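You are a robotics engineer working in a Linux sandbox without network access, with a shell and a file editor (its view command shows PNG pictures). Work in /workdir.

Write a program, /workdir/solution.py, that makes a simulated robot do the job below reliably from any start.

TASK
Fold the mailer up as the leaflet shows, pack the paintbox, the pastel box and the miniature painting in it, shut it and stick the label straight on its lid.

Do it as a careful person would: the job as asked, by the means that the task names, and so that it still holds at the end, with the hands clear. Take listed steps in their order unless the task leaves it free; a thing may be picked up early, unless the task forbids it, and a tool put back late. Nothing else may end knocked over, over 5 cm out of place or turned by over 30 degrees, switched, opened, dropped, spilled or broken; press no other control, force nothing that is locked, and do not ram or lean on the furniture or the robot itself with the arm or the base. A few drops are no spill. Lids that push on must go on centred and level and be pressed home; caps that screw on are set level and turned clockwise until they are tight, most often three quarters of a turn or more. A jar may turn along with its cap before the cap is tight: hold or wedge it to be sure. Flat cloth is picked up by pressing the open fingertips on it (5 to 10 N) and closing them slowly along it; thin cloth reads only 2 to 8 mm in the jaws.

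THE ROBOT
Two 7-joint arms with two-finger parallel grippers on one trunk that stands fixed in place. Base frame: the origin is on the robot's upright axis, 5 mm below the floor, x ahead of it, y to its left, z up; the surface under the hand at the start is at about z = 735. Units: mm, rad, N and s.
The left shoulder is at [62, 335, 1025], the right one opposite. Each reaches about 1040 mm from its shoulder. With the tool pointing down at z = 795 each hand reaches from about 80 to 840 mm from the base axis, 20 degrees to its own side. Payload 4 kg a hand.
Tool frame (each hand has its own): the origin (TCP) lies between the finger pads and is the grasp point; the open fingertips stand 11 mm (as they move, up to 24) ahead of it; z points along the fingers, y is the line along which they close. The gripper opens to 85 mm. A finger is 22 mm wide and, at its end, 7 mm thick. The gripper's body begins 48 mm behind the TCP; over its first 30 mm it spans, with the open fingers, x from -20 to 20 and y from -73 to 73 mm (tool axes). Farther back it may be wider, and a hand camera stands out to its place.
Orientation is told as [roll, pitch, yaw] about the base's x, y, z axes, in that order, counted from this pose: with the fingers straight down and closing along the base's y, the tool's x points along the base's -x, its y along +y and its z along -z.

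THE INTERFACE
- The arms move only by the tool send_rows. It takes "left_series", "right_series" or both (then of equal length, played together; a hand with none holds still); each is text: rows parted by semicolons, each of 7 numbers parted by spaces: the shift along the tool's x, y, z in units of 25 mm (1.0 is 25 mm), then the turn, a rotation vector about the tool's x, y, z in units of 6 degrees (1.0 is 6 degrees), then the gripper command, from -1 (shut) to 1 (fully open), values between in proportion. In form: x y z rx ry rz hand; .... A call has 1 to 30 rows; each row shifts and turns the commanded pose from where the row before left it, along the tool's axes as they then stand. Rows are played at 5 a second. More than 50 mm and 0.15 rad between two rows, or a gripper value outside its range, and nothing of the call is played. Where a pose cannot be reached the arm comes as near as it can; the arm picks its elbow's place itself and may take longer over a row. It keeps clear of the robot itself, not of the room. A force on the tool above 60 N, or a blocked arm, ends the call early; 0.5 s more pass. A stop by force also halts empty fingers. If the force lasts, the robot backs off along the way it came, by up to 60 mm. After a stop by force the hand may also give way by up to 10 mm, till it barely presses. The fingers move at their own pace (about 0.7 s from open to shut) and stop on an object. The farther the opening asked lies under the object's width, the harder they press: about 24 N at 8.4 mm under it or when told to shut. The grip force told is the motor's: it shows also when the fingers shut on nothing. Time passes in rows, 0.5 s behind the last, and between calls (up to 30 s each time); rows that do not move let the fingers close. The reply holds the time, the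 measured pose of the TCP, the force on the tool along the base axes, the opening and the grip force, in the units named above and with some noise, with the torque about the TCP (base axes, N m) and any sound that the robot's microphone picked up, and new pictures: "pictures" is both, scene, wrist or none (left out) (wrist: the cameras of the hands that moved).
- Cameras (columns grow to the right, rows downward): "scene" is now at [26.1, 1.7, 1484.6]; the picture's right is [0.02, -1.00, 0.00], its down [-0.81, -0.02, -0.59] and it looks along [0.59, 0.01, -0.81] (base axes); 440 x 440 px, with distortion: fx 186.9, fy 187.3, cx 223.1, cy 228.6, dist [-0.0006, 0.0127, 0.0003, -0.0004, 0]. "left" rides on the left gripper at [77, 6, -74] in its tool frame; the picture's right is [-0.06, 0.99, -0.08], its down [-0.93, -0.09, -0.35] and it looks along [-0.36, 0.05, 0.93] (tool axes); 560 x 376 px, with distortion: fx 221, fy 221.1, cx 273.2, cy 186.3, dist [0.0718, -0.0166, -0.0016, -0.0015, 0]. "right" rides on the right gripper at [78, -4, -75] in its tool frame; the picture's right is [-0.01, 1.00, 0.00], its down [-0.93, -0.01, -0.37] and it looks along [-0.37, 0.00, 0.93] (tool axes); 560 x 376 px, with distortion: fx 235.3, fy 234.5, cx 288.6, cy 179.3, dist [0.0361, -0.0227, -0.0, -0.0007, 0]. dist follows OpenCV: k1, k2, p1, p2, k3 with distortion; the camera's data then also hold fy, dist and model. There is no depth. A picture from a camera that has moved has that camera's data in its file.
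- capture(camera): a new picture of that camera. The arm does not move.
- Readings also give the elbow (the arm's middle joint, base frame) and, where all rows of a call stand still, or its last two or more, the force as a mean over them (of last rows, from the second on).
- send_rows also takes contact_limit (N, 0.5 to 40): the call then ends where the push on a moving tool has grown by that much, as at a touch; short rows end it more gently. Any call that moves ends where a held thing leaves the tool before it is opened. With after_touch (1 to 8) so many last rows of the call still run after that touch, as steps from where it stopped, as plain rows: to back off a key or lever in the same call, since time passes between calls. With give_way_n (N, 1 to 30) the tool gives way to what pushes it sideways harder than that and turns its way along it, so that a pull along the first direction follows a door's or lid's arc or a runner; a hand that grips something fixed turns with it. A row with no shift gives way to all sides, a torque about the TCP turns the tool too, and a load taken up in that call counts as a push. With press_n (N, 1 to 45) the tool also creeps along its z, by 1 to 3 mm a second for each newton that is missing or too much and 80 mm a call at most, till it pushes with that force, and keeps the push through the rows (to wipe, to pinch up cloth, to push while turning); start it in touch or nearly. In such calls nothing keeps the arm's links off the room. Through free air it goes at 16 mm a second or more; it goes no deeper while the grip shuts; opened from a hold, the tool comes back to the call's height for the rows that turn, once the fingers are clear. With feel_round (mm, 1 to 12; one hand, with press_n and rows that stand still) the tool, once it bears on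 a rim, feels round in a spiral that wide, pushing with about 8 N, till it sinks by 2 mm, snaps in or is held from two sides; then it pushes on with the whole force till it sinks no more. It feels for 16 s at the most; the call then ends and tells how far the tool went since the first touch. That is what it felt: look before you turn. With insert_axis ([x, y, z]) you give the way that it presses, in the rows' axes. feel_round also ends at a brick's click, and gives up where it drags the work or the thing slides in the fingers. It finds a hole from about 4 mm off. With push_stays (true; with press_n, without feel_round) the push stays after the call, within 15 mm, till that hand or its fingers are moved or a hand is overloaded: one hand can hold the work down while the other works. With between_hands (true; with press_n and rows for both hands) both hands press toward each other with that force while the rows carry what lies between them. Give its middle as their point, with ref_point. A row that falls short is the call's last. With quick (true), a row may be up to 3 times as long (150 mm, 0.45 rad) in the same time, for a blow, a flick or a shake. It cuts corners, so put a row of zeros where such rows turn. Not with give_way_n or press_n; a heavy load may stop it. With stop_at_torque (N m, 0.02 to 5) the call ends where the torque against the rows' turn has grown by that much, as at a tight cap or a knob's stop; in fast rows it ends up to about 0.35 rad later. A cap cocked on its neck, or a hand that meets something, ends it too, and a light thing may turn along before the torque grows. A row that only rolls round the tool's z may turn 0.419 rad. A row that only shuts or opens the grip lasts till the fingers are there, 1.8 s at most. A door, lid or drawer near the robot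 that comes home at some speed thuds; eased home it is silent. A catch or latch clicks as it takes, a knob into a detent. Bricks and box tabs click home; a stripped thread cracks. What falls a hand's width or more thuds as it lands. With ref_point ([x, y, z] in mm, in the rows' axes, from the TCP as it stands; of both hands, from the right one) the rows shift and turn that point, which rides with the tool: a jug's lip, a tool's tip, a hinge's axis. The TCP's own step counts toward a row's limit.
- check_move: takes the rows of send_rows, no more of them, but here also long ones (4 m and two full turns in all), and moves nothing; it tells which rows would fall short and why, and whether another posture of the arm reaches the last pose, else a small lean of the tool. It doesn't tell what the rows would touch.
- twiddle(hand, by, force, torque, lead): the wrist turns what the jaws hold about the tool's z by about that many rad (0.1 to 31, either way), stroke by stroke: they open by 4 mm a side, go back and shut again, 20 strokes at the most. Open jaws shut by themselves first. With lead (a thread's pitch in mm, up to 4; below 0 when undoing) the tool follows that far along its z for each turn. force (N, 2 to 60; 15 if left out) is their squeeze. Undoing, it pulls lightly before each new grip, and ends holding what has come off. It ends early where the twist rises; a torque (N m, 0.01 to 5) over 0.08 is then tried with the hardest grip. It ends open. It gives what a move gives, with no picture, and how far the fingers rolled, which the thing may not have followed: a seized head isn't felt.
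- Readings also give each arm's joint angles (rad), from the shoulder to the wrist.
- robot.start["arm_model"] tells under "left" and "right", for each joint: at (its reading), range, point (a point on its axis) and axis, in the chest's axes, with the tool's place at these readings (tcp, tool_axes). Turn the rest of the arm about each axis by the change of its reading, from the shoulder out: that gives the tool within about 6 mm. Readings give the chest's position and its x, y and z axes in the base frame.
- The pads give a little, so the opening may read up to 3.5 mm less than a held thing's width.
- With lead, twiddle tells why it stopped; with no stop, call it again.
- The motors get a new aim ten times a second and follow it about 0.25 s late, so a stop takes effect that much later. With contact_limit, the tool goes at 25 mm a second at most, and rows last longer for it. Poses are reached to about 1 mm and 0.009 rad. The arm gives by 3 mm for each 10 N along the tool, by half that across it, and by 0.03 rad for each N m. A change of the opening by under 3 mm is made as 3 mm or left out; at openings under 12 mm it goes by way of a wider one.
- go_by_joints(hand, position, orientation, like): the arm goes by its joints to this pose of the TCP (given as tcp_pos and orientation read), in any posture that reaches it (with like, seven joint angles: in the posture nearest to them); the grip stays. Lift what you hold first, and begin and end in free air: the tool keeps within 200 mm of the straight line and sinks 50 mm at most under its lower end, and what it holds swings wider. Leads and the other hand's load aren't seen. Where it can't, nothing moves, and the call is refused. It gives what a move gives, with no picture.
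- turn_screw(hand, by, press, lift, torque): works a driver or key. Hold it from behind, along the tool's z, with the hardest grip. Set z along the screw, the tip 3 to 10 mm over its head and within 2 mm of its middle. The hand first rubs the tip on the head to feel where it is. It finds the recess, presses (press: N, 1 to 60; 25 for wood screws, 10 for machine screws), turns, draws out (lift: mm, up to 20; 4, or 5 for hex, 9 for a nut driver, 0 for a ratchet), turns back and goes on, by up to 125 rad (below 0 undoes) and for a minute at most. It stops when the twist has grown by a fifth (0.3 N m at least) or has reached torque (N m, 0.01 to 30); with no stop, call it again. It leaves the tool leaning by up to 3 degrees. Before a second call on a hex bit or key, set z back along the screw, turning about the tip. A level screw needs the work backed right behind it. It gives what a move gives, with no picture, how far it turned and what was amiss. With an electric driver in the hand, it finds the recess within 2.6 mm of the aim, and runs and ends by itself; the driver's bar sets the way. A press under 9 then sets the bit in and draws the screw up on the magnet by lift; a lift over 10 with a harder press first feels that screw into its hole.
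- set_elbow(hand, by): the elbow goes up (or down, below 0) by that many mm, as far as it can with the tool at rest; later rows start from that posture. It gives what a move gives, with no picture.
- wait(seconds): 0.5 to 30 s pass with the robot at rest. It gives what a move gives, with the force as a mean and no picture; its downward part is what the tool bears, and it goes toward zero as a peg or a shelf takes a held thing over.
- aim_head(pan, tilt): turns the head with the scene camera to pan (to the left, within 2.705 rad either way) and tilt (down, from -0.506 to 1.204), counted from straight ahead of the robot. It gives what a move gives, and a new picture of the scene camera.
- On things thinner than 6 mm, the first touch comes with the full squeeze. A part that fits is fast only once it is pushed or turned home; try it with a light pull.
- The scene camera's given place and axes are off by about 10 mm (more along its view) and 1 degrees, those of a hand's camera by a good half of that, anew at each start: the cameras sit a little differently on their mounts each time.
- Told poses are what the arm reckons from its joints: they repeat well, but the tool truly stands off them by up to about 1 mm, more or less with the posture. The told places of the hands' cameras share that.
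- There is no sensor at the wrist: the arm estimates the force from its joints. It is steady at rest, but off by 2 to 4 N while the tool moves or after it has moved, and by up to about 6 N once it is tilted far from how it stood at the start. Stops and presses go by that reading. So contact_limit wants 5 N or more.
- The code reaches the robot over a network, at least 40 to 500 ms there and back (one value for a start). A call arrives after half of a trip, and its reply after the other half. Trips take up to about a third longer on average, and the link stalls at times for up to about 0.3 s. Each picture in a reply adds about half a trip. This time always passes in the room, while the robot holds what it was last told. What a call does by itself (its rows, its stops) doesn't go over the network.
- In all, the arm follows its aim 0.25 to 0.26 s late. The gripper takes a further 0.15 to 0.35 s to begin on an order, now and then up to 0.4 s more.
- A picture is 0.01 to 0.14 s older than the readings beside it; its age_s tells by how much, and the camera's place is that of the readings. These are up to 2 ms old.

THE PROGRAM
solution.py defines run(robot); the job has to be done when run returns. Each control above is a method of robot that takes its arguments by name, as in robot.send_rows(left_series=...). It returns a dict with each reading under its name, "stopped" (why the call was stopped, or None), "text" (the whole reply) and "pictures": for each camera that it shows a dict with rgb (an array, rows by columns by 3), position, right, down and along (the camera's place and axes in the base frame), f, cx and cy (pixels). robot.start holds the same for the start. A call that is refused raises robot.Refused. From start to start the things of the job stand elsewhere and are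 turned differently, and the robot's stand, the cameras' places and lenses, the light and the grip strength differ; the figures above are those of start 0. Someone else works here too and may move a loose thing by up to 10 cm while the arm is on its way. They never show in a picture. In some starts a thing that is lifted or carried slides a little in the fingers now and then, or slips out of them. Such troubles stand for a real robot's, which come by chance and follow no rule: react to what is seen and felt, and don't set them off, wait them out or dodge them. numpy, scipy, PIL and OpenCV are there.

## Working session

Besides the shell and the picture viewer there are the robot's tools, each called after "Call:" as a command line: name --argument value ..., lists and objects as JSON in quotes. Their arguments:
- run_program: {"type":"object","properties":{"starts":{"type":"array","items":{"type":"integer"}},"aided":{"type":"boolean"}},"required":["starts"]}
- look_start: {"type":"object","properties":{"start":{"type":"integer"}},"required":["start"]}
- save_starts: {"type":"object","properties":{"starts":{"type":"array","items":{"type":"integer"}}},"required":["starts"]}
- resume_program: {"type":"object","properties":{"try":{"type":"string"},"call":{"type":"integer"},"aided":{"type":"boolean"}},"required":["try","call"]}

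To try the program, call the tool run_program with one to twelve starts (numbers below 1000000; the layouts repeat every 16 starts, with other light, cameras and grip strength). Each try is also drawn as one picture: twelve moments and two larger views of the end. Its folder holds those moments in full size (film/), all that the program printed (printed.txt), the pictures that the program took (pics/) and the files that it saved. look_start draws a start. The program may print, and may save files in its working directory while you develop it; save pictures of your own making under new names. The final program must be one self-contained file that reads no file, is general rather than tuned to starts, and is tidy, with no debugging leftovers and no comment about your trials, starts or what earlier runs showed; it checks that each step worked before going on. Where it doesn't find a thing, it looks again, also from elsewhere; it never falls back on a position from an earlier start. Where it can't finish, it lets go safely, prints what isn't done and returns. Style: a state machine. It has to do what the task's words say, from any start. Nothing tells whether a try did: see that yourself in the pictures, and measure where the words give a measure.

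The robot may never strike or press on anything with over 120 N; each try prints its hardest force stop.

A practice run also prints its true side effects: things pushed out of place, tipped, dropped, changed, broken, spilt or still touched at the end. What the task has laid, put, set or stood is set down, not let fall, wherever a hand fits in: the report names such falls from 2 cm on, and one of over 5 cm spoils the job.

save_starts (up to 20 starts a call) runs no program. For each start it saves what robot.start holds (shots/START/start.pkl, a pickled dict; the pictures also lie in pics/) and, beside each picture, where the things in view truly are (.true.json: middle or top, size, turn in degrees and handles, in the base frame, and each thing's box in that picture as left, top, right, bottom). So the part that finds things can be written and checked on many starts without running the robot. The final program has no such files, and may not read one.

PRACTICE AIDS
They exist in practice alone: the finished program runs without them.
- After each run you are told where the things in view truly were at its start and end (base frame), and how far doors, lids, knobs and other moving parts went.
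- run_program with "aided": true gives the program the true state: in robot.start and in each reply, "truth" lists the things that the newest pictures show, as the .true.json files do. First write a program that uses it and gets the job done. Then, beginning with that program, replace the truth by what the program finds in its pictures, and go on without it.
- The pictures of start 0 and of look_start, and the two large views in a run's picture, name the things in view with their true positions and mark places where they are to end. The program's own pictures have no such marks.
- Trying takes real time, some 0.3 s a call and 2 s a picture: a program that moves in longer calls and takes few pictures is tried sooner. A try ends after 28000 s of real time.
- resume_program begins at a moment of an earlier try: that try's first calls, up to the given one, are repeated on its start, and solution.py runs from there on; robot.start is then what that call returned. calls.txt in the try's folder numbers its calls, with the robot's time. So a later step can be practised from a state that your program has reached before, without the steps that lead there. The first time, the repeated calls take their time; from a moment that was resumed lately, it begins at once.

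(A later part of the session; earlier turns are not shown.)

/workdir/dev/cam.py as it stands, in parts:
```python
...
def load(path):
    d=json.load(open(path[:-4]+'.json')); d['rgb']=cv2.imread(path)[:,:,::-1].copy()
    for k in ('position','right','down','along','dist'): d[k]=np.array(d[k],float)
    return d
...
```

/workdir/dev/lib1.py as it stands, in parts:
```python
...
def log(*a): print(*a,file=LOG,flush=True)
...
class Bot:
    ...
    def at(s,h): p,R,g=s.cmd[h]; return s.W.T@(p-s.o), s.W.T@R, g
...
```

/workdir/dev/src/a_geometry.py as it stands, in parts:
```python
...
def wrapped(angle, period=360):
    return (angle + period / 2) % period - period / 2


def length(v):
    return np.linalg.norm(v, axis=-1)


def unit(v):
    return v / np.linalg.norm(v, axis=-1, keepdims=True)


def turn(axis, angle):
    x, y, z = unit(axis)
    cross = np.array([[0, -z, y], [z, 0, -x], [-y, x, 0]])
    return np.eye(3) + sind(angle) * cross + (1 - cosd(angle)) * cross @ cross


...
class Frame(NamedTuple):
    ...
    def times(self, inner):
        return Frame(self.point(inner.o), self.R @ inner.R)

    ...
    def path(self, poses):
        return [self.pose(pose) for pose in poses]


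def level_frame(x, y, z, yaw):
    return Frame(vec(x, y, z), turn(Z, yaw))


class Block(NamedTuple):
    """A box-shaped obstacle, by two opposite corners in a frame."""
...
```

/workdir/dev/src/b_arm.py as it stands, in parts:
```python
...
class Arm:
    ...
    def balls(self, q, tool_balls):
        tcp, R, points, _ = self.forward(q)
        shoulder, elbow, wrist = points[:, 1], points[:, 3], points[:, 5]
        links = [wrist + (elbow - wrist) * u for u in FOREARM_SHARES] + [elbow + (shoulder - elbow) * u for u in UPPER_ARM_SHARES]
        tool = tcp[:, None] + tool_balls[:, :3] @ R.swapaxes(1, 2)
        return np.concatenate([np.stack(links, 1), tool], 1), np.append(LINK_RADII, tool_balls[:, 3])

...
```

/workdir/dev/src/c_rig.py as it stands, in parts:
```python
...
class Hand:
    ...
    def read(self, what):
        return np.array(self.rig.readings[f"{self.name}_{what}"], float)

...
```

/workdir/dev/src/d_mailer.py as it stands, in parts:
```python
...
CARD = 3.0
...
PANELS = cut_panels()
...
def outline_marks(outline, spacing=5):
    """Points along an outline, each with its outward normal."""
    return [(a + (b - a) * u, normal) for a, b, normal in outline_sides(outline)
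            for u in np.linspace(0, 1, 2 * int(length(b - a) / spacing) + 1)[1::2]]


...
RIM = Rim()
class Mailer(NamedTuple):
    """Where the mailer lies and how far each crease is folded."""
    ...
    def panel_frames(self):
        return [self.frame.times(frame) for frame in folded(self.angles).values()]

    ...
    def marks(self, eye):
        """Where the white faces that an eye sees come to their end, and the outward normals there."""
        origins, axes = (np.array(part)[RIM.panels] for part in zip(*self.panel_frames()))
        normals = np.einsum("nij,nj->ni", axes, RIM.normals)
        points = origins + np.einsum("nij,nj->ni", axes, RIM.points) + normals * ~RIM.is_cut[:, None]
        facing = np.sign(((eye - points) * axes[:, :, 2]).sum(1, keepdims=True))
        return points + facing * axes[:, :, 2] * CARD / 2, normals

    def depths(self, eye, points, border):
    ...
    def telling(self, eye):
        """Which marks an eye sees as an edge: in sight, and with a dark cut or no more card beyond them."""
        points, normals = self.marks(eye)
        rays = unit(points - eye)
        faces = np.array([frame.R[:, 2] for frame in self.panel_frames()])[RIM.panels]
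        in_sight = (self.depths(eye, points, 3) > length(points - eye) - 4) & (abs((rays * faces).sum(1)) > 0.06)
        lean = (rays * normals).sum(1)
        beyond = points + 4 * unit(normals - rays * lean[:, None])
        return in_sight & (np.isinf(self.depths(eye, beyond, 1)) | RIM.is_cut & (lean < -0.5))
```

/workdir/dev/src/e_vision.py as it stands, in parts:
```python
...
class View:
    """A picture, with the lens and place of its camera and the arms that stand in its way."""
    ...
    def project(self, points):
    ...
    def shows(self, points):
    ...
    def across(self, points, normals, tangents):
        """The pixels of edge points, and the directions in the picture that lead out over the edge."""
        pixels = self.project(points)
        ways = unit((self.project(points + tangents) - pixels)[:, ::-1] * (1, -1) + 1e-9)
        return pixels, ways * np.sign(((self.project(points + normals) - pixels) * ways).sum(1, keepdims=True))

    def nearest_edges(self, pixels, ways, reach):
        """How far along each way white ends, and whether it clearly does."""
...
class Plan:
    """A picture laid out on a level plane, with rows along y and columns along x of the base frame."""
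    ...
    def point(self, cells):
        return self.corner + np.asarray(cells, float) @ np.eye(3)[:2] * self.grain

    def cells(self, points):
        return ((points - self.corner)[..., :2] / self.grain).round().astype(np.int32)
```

View /tmp/m.png

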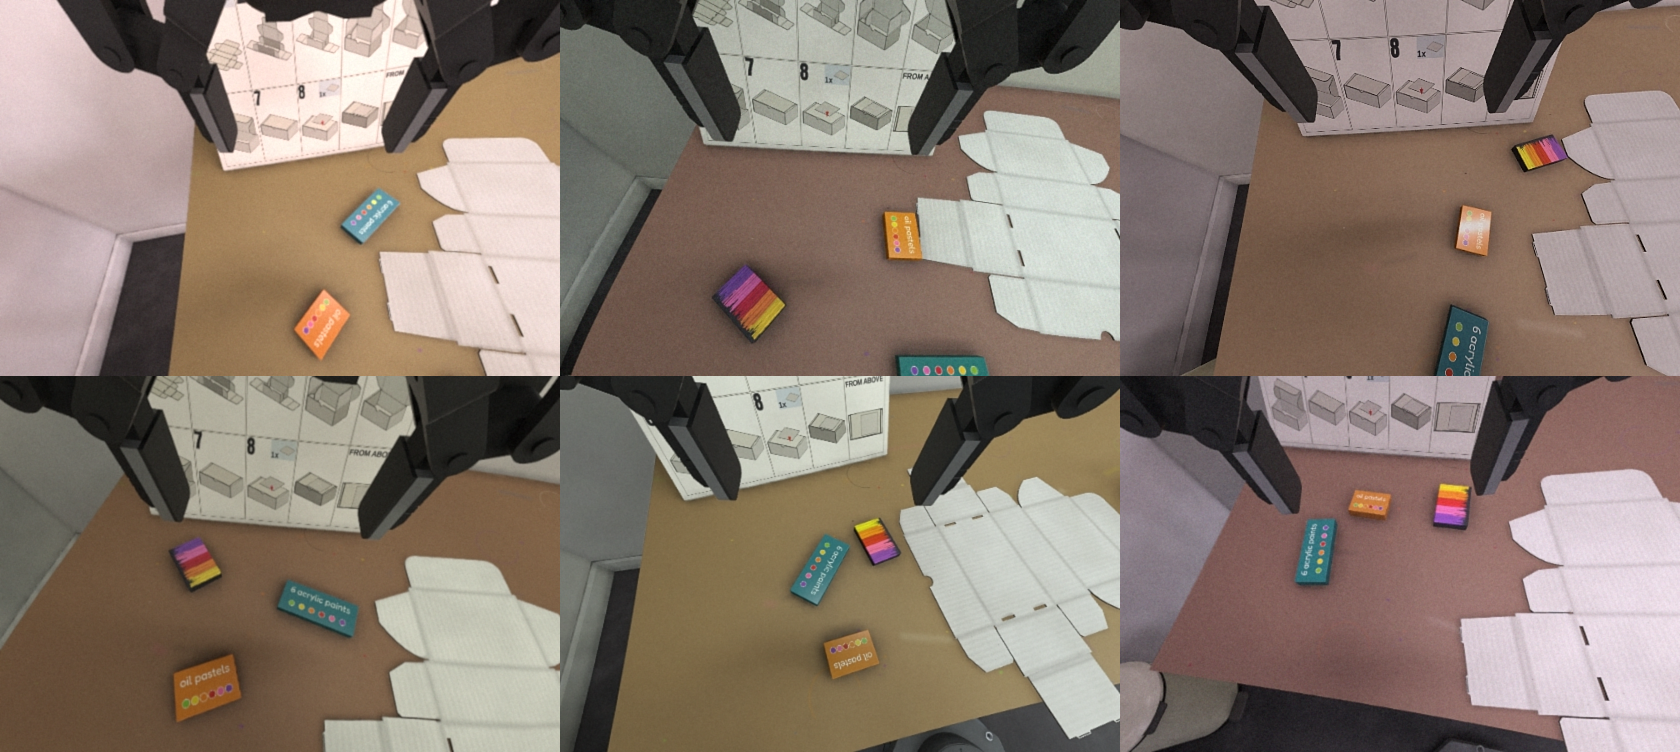

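View /workdir/runs/051_start15/film.png

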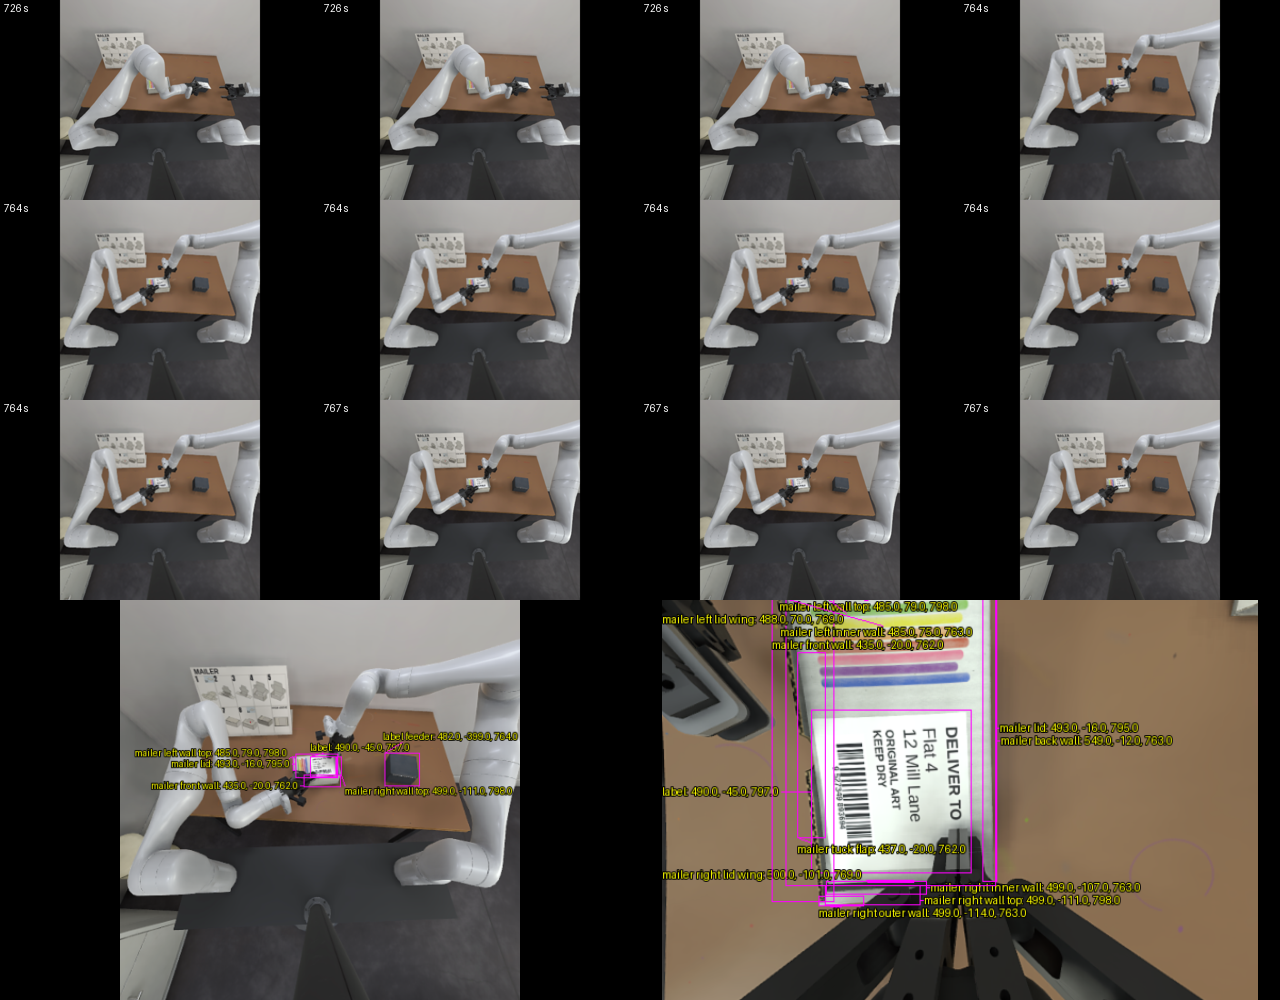

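```bash
cd /workdir/dev/src && python3 - <<'E'
s=open('d_mailer.py').read()
s=s.replace('''        """Where the white faces that an eye sees come to their end, and the outward normals there."""''','''        """Where the white faces that an eye sees come to their end, with the outline's normals and tangents."""''')
s=s.replace('''        return points + facing * axes[:, :, 2] * CARD / 2, normals
''','''        return points + facing * axes[:, :, 2] * CARD / 2, normals, np.cross(axes[:, :, 2], normals)
''')
s=s.replace('''        points, normals = self.marks(eye)
        rays = unit(points - eye)
        faces = np.array([frame.R[:, 2] for frame in self.panel_frames()])[RIM.panels]
''','''        points, normals, tangents = self.marks(eye)
        rays, faces = unit(points - eye), np.cross(normals, tangents)
''')
open('d_mailer.py','w').write(s)
E
cat >> e_vision.py <<'E'

    def cover(self, outlines):
        mask = np.zeros(self.seen.shape, np.uint8)
        for outline in outlines:
            cv2.fillConvexPoly(mask, cv2.convexHull(self.cells(outline)), 1)
        return mask > 0


def cast(points, eye, height):
    """Where points seem to lie on a level plane."""
    return eye + (points - eye) * (height - eye[2]) / (points[..., 2:] - eye[2])


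class Edges:
    """The edges that a picture shows near the marks of a shape."""

    def __init__(self, view, shape, reach):
        marks = shape.marks(view.eye)
        self.view = view
        self.sought = np.flatnonzero(shape.telling(view.eye) & view.shows(marks[0]))
        pixels, ways = view.across(*(part[self.sought] for part in marks))
        offsets, is_edge = view.nearest_edges(pixels, ways, reach)
        self.found, self.ways = self.sought[is_edge], ways[is_edge]
        self.pixels = (pixels + ways * offsets[:, None])[is_edge]

    def misses(self, shape):
        return ((self.view.project(shape.marks(self.view.eye)[0][self.found]) - self.pixels) * self.ways).sum(1)


def fit_edges(views, shape_of, leeway, reaches=(7, 4, 2.5, 2.5)):
    """The parameters, expected within their leeway of zero, for which a shape best meets the edges in the views."""
    def residuals(values, edges, tolerance):
        shape = shape_of(values)
        misses = np.concatenate([seen.misses(shape) for seen in edges])
        return np.append(np.sign(misses) * np.sqrt(np.log1p((misses / tolerance) ** 2)), values / leeway)

    values = np.zeros(len(leeway))
    for reach in reaches:
        shape = shape_of(values)
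        edges = [Edges(view, shape, reach) for view in views]
        values = least_squares(residuals, values, x_scale=leeway, max_nfev=12, xtol=1e-3, ftol=1e-4, args=(edges, reach / 4)).x
    return values


def agreement(views, shape, chosen=None):
    """The share of a shape's edges that the views show in place; low too where they show hardly any."""
    sought, met = 3, 0
    for edges in (Edges(view, shape, 2.5) for view in views):
        sought += len(edges.sought) if chosen is None else chosen[edges.sought].sum()
        met += ((abs(edges.misses(shape)) < 1.3) & (chosen is None or chosen[edges.found])).sum()
    return met / sought


E
cat > f_survey.py <<'E'
# ---------------------------------------------------------------- finding things

LABEL_HALF = vec(50, 47.5)
FEEDER_HEIGHT = 75
CORNERS = np.array([(-1, -1), (1, -1), (1, 1), (-1, 1)], float)


def grown(mask, cells):
    return ndimage.distance_transform_edt(~mask) <= cells if mask.any() else mask


def patches(mask, least=0):
    """The connected parts of a mask, largest first."""
    labels, count = ndimage.label(mask)
    areas = np.bincount(labels.ravel())
    return [labels == k for k in sorted(range(1, count + 1), key=lambda k: -areas[k]) if areas[k] >= least]


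def bounding_frame(points):
    """The least rectangle round level points: its middle's frame, turned by under 45 degrees, and its half size."""
    yaw = wrapped(cv2.minAreaRect(points[:, :2].astype(np.float32))[2], 90)
    local = points @ turn(Z, yaw)
    return level_frame(*turn(Z, yaw) @ (local.max(0) + local.min(0)) / 2, yaw), np.ptp(local, axis=0)[:2] / 2


def tint(rgb):
    """Two numbers for a colour that do not change with its brightness."""
    logs = np.log(rgb + 12)
    return np.stack([logs[..., 0] - logs[..., 1], (logs[..., 0] + logs[..., 1] - 2 * logs[..., 2]) / 1.7], -1)


def mailer_cover(plan, eye, mailer):
    outlines = [frame.point(panel.outline @ np.eye(3)[:2]) for frame, panel in zip(mailer.panel_frames(), PANELS.values())]
    return plan.cover(cast(outline, eye, plan.corner[2]) for outline in outlines)


def find_blank(view, height):
    """Search a picture for the flat blank, in any place and turn."""
    plan = Plan(view, vec(560, 0, height + CARD), (640, 900), 6)
    white = np.log(np.maximum(plan.rgb[..., 2] - 0.4 * plan.rgb[..., 0], 0) + 25)
    white = np.where(plan.seen, white, np.median(white[plan.seen])).astype(np.float32)
    rim, normals = RIM.points[RIM.is_cut], RIM.normals[RIM.is_cut]
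    best = (-np.inf,)
    for yaw in range(0, 360, 3):
        stencil = np.zeros((111, 111), np.float32)
        for offset in (-12, -6, 6, 12):
            columns, rows = (55.5 + (rim + offset * normals) @ turn(Z, yaw).T[:, :2] / plan.grain).astype(int).T
            np.add.at(stencil, (rows, columns), -np.sign(offset))
        _, score, _, cell = cv2.minMaxLoc(cv2.filter2D(white, -1, stencil))
        best = max(best, (score, yaw, cell))
    return Mailer(level_frame(*plan.point(best[2])[:2], height, best[1]), {})


class Table(NamedTuple):
    """The table top, in a frame with x toward the wall, with its colour and the leaflet that stands on it."""
    frame: Frame
    half: np.ndarray
    leaflet: list

    def inside(self, points):
        return (self.half - abs(self.frame.local(points)[..., :2])).min(-1)

    def top(self):
        return Block(self.frame, (*-self.half - 20, -700), (*self.half + 20, 0))

    def fixtures(self):
        wall = Block(self.frame, (self.half[0] + 10, -2000, -700), (self.half[0] + 500, 2000, 1500))
        return [wall] + self.leaflet


def table_mask(plan, blank):
    """Where a plan shows the same colour as round the blank."""
    colours, brightness = tint(cv2.GaussianBlur(plan.rgb, (0, 0), 1)), plan.rgb.sum(-1)
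    ring = grown(blank, 60 / plan.grain) & ~grown(blank, 15 / plan.grain) & plan.seen
    white = np.median(colours[blank & plan.seen], 0)
    wood = np.median(colours[ring], 0) - white
    share = (colours - white) @ wood / (wood @ wood)
    aside = length(colours - white - share[..., None] * wood)
    return (share > 0.55) & (aside < 0.06 + 0.2 * length(wood)) & (brightness > 0.4 * np.median(brightness[ring])) & plan.seen


def find_table(view, mailer):
    plan = Plan(view, vec(660, 0, mailer.frame.o[2]), (520, 1000), 4)
    blank = mailer_cover(plan, view.eye, mailer)
    wood = ndimage.binary_opening(table_mask(plan, blank), iterations=2)
    frame, half = bounding_frame(plan.points[wood & patches(wood | grown(blank, 4))[0]])
    local = frame.local(plan.points)
    covered = (abs(local[..., :2]) < half - 20).all(-1) & ~wood & ~grown(blank, 4) & plan.seen
    leaflet = []
    for patch in patches(ndimage.binary_opening(covered, iterations=5), least=40000 / plan.grain ** 2):
        foot = patch & (local[..., 0] < local[patch][:, 0].min() + 110)
        stand, (depth, width) = bounding_frame(plan.points[foot])
        leaflet += [Block(stand, (setback - depth - 8, -width - 8, 0), (220 - depth, width + 8, height))
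                    for setback, height in ((0, 70), (20, 140), (40, 210), (60, 280))]
    return Table(frame, half, leaflet)


class Label(NamedTuple):
    """A flat label, in a frame with y toward the head of its text."""
    frame: Frame

    def marks(self, eye):
        points, normals = (np.array(part) @ np.eye(3)[:2] for part in zip(*outline_marks(CORNERS * LABEL_HALF, 3)))
        return self.frame.point(points), normals @ self.frame.R.T, np.cross(Z, normals) @ self.frame.R.T

    def telling(self, eye):
        return True

    def shifted(self, x, y, yaw, z=0):
        return Label(self.frame.times(level_frame(x, y, z, yaw)))

    def feeder(self):
        return [Block(self.frame, (-62, -25, -FEEDER_HEIGHT), (62, 97, 2)), Block(self.frame, (-50, -48, -4), (50, 0, 3))]


def find_label(view, mailer, table):
    """Search a picture for the white label on its dark feeder."""
    plan = Plan(view, vec(580, 0, table.frame.o[2] + FEEDER_HEIGHT), (440, 800), 2.5)
    brightness = ndimage.grey_closing(plan.rgb.min(-1), 5)
    free = ~grown(mailer_cover(plan, view.eye, mailer), 2) & plan.seen & (table.inside(plan.points) > -90)
    white = np.where(free, np.log(brightness + 20), np.median(np.log(brightness[free] + 20))).astype(np.float32)
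    dark = np.where(free, np.log(plan.rgb.max(-1) + 20), np.median(np.log(plan.rgb[free].max(-1) + 20))).astype(np.float32)
    offsets = np.stack(np.meshgrid(*[np.arange(-48, 49) * plan.grain] * 2), -1)
    best = (-np.inf,)
    for yaw in range(0, 360, 5):
        x, y = np.moveaxis(offsets @ turn(Z, yaw)[:2, :2], -1, 0)
        beyond = np.maximum(abs(x) - LABEL_HALF[0], abs(y) - LABEL_HALF[1])
        paper, border, feeder = (beyond < 0) & (beyond > -20), (beyond > 0) & (beyond < 10), (abs(x) < 57) & (abs(y - 72) < 20)
        scores = cv2.filter2D(white, -1, paper / paper.sum() - border / border.sum())
        scores += cv2.filter2D(dark, -1, paper / paper.sum() - feeder / feeder.sum()) / 2
        _, score, _, cell = cv2.minMaxLoc(scores, free.astype(np.uint8))
        best = max(best, (score, yaw, cell))
    return Label(level_frame(*plan.point(best[2]), best[1]))


def fit_level(views, shape, leeway, reaches=(7, 4, 2.5, 2.5)):
    """Slide and turn a shape, and raise it if a fourth leeway is given, until it meets the edges in the views."""
    return shape.shifted(*fit_edges(views, lambda values: shape.shifted(*values), vec(*leeway), reaches))


E
cat > /workdir/dev/lib.py <<'E'
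# dev helper: loads the modules into one namespace
import glob,json,pickle,sys,time,numpy as np,cv2
for _f in sorted(glob.glob('/workdir/dev/src/[a-y]_*.py')): exec(compile(open(_f).read(),_f,'exec'))
np.set_printoptions(precision=1,suppress=True,linewidth=200)
class _S:
    class Refused(Exception): pass
    def __init__(s,n): s.start=pickle.load(open(f'/workdir/shots/{n}/start.pkl','rb'))
def shot(n):
    rig=Rig(_S(n)); c,r=(np.concatenate(p) for p in zip(*(h.balls() for h in rig.hands.values())))
    T={t['name']:t for k in ('left','right','scene') for t in json.load(open(f'/workdir/shots/{n}/pics/000_{k}.true.json'))['things']}
    return rig,{k:View(p,np.zeros(6),c,r) for k,p in rig.robot.start['pictures'].items()},T
def canvas(v,s=1): return cv2.resize(v.rgb[:,:,::-1].astype(np.uint8),None,fx=s,fy=s,interpolation=cv2.INTER_CUBIC)
def dots(im,v,P,col,s=1,r=0):
    for u in (v.project(P)+.5)*s-.5:
        if u[0]>=0: cv2.circle(im,(int(round(u[0])),int(round(u[1]))),r,col,-1)
def wire(im,v,b,col,s=1):
    C=np.array(list(product(*zip(b.low,b.high))),float)
    for i in range(8):
        for k in (1,2,4):
            if not i&k: dots(im,v,b.frame.point(np.linspace(C[i],C[i|k],40)),col,s)
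def sheet(ims,cols,out='/tmp/m.png'):
    H=max(i.shape[0] for i in ims);W=max(i.shape[1] for i in ims); g=np.zeros((-(-len(ims)//cols)*H,cols*W,3),np.uint8)
    for k,i in enumerate(ims): g[k//cols*H:k//cols*H+i.shape[0],k%cols*W:k%cols*W+i.shape[1]]=i
    cv2.imwrite(out,g)
E
cd /workdir/dev; cat > /tmp/t.py <<'E'
import sys; sys.path.insert(0,'/workdir/dev')
from lib import *
ims=[]
for n in range(0,32):
    rig,V,T=shot(n); v=V['scene']; t0=time.time()
    m=find_blank(v,730); m=fit_level([v],m,(15,15,4),(3,2.5)); t1=time.time()
    tb=find_table(v,m); t2=time.time(); l=find_label(v,m,tb); l=fit_level([v],l,(8,8,5),(2,2)); t3=time.time()
    L=T.get('label')
    print(n,(m.frame.o-T['mailer']['centre'])[:2],'%.1f %.2f'%(wrapped(m.frame.yaw-T['mailer']['yaw']),agreement([v],m)),tb.frame.o[:2],'%.1f'%tb.frame.yaw,tb.half,len(tb.leaflet),L and ((l.frame.o-L['centre'])[:2],round(wrapped(l.frame.yaw-L['yaw']))),'%.2f'%agreement([v],l),'%.1f %.1f %.1f'%(t1-t0,t2-t1,t3-t2))
    im=canvas(v); dots(im,v,m.marks(v.eye)[0][m.telling(v.eye)],(0,0,255)); wire(im,v,Block(tb.frame,(*-tb.half,0),(*tb.half,0)),(0,255,0))
    for b in tb.leaflet[::3]+l.feeder(): wire(im,v,b,(255,255,0))
    ims.append(im[40:320])
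sheet(ims[16:32],4)
E
python3 /tmp/t.py
```

```text
0 [-6.5  3.5] -0.5 0.88 [654.8 115.5] 6.2 [348.7 641.4] 4 (array([-8.3,  7.8]), -179) 0.98 0.5 0.1 1.3
1 [ 4.  -4.2] -0.8 0.83 [ 616.4 -181.7] -10.1 [354.3 652.3] 4 (array([2.8, 0.7]), 90) 0.73 0.5 0.1 1.3
2 [29.9  0.3] -0.1 0.92 [721.6 169.6] 12.1 [363.5 652.8] 4 (array([25.2,  5.5]), 89) 0.73 0.4 0.1 1.2
3 [-6.4 -1. ] -0.0 0.73 [688.8 127.8] 11.8 [348. 640.] 4 (array([-8.2,  6.3]), 1) 0.98 0.4 0.1 1.2
4 [ 2.4 -6.5] 1.2 0.86 [651.8 130.2] 13.2 [363.6 655.4] 4 (array([13.8, -3.6]), 91) 0.73 0.5 0.1 1.3
5 [22.8 -4.2] 1.1 0.68 [608.5  13.7] -0.9 [365.3 661.4] 4 (array([25. , -9.2]), 90) 0.73 0.5 0.1 1.4
6 [1.4 7.7] -0.6 0.89 [564.4  65.9] -3.2 [355.8 653.1] 4 (array([-1.2, 10.2]), 0) 0.79 0.5 0.1 1.3
7 [-2.1 -8.8] 0.2 0.93 [ 607.  -157.7] -5.7 [352.2 652.1] 4 (array([ 1.1, -6.2]), 90) 0.73 0.5 0.1 1.3
8 [2.3 0.2] -0.5 0.76 [685.   -6.1] 8.1 [361.2 658.2] 4 (array([3.1, 2.1]), 90) 0.73 0.5 0.1 1.3
9 [-13.    4.8] 0.3 0.87 [ 660.3 -163.7] -9.9 [352.2 652.8] 4 (array([-7.9,  8.3]), 91) 0.73 0.5 0.1 1.4
10 [-9.5 20.5] 0.3 0.38 [693.8   9.4] 4.0 [343.7 629.3] 4 (array([-26.6,  34. ]), 91) 0.88 0.5 0.1 1.3
11 [ 4.2 -1.6] 0.4 0.27 [ 620.1 -203.6] -11.3 [370.3 678.2] 4 (array([ 8. , -9.8]), 90) 0.65 0.6 0.1 1.6
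12 [11.4 -9.2] -1.5 0.78 [671.2 -36.8] -1.1 [364.1 658.3] 4 (array([ 2.6, -4.8]), 89) 0.73 0.6 0.1 1.4
13 [  9.8 -10.7] -1.8 0.51 [681.5 -56.9] 1.2 [369.5 640.1] 4 (array([  8.1, -24.7]), 88) 0.77 0.5 0.1 1.3
14 [ -5.1 -11.3] 0.7 0.83 [628.7  94.4] 3.7 [354.7 650.4] 4 (array([ -1.2, -11.8]), 180) 0.90 0.5 0.1 1.3
15 [12.6 -8.3] -0.7 0.71 [626.4 -31.5] -5.9 [364.9 658.7] 4 (array([ 9.5, -7.1]), 89) 0.73 0.5 0.1 1.4
16 [34.2  7.2] -1.4 0.50 [701.7 115.1] 5.8 [371.3 670.9] 4 (array([22.8, -5.3]), 0) 0.63 0.5 0.1 1.4
17 [-25.6 -10.6] -1.1 0.61 [604.8 -59.1] -9.9 [344.5 506.4] 0 (array([325.2, 458.4]), 96) 0.53 0.5 0.1 1.4
18 [  4.8 -12.5] 0.6 0.93 [690.2 157. ] 13.7 [359.8 652.6] 4 (array([ 7.9, -9.6]), 90) 0.73 0.5 0.1 1.4
19 [ 11.8 -10. ] -1.3 0.73 [726.1 108.5] 9.7 [366.7 649.7] 4 (array([  5.3, -21.3]), 178) 0.82 0.5 0.1 1.5
20 [-22.7 -17.9] 1.4 0.82 [612.9 119.9] 13.8 [349.3 644.5] 4 (array([-13.4,  -7.4]), 92) 0.69 0.6 0.1 1.4
21 [-7.8 -6. ] 0.4 0.86 [573.5  12.3] -1.3 [353.7 647.6] 4 (array([-4.3, -2. ]), 90) 0.71 0.5 0.1 1.5
22 [2.3 3.8] -0.8 0.80 [565.2  29.7] -3.5 [355.2 607. ] 4 (array([-2.6, 12.1]), -1) 0.92 0.6 0.1 1.3
23 [ 0.8 19.3] 0.1 0.90 [ 609.6 -119.8] -6.1 [351.2 649.9] 4 (array([ 0.4, 24.6]), 91) 0.90 0.5 0.1 1.3
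24 [ 0.6 -3.6] -1.6 0.62 [685.7  -1.5] 7.1 [364.2 661.1] 4 (array([-4.7, -2.8]), 89) 0.73 0.5 0.1 1.3
25 [14.7 -4.1] 0.1 0.78 [ 700.3 -174.5] -10.5 [366.7 659.7] 4 (array([16.7, -2.8]), 90) 0.73 0.5 0.1 1.3
26 [-13.   21.5] 1.3 0.90 [709.    4.3] 4.7 [357.8 648.5] 4 (array([-6.8, 27.3]), 91) 0.92 0.4 0.1 1.3
27 [13.7 -8.6] -0.5 0.57 [ 644.8 -112.5] -12.3 [362.8 556.1] 0 (array([148.4, 883.9]), -173) 0.39 0.5 0.1 1.4
28 [15.8 14.6] 0.9 0.91 [667.8 -11.5] 1.2 [358.3 647.6] 0 (array([16.6, 19.6]), 90) 0.96 0.5 0.1 1.3
29 [ 2.7 12.9] 0.6 0.73 [659.4   6.4] 3.5 [350.2 640.6] 4 (array([ 1.4, 19.9]), 89) 0.86 0.5 0.1 1.3
30 [10.4 29.4] -0.8 0.79 [648.6 157.7] 2.6 [362.1 665.4] 4 (array([ 3.1, 25.9]), -1) 0.92 0.5 0.1 1.3
31 [ 3.6 11.1] 0.4 0.65 [614.9 -12.5] -4.9 [362.4 663.5] 4 (array([9.4, 9.4]), 91) 0.73 0.5 0.1 1.4
```

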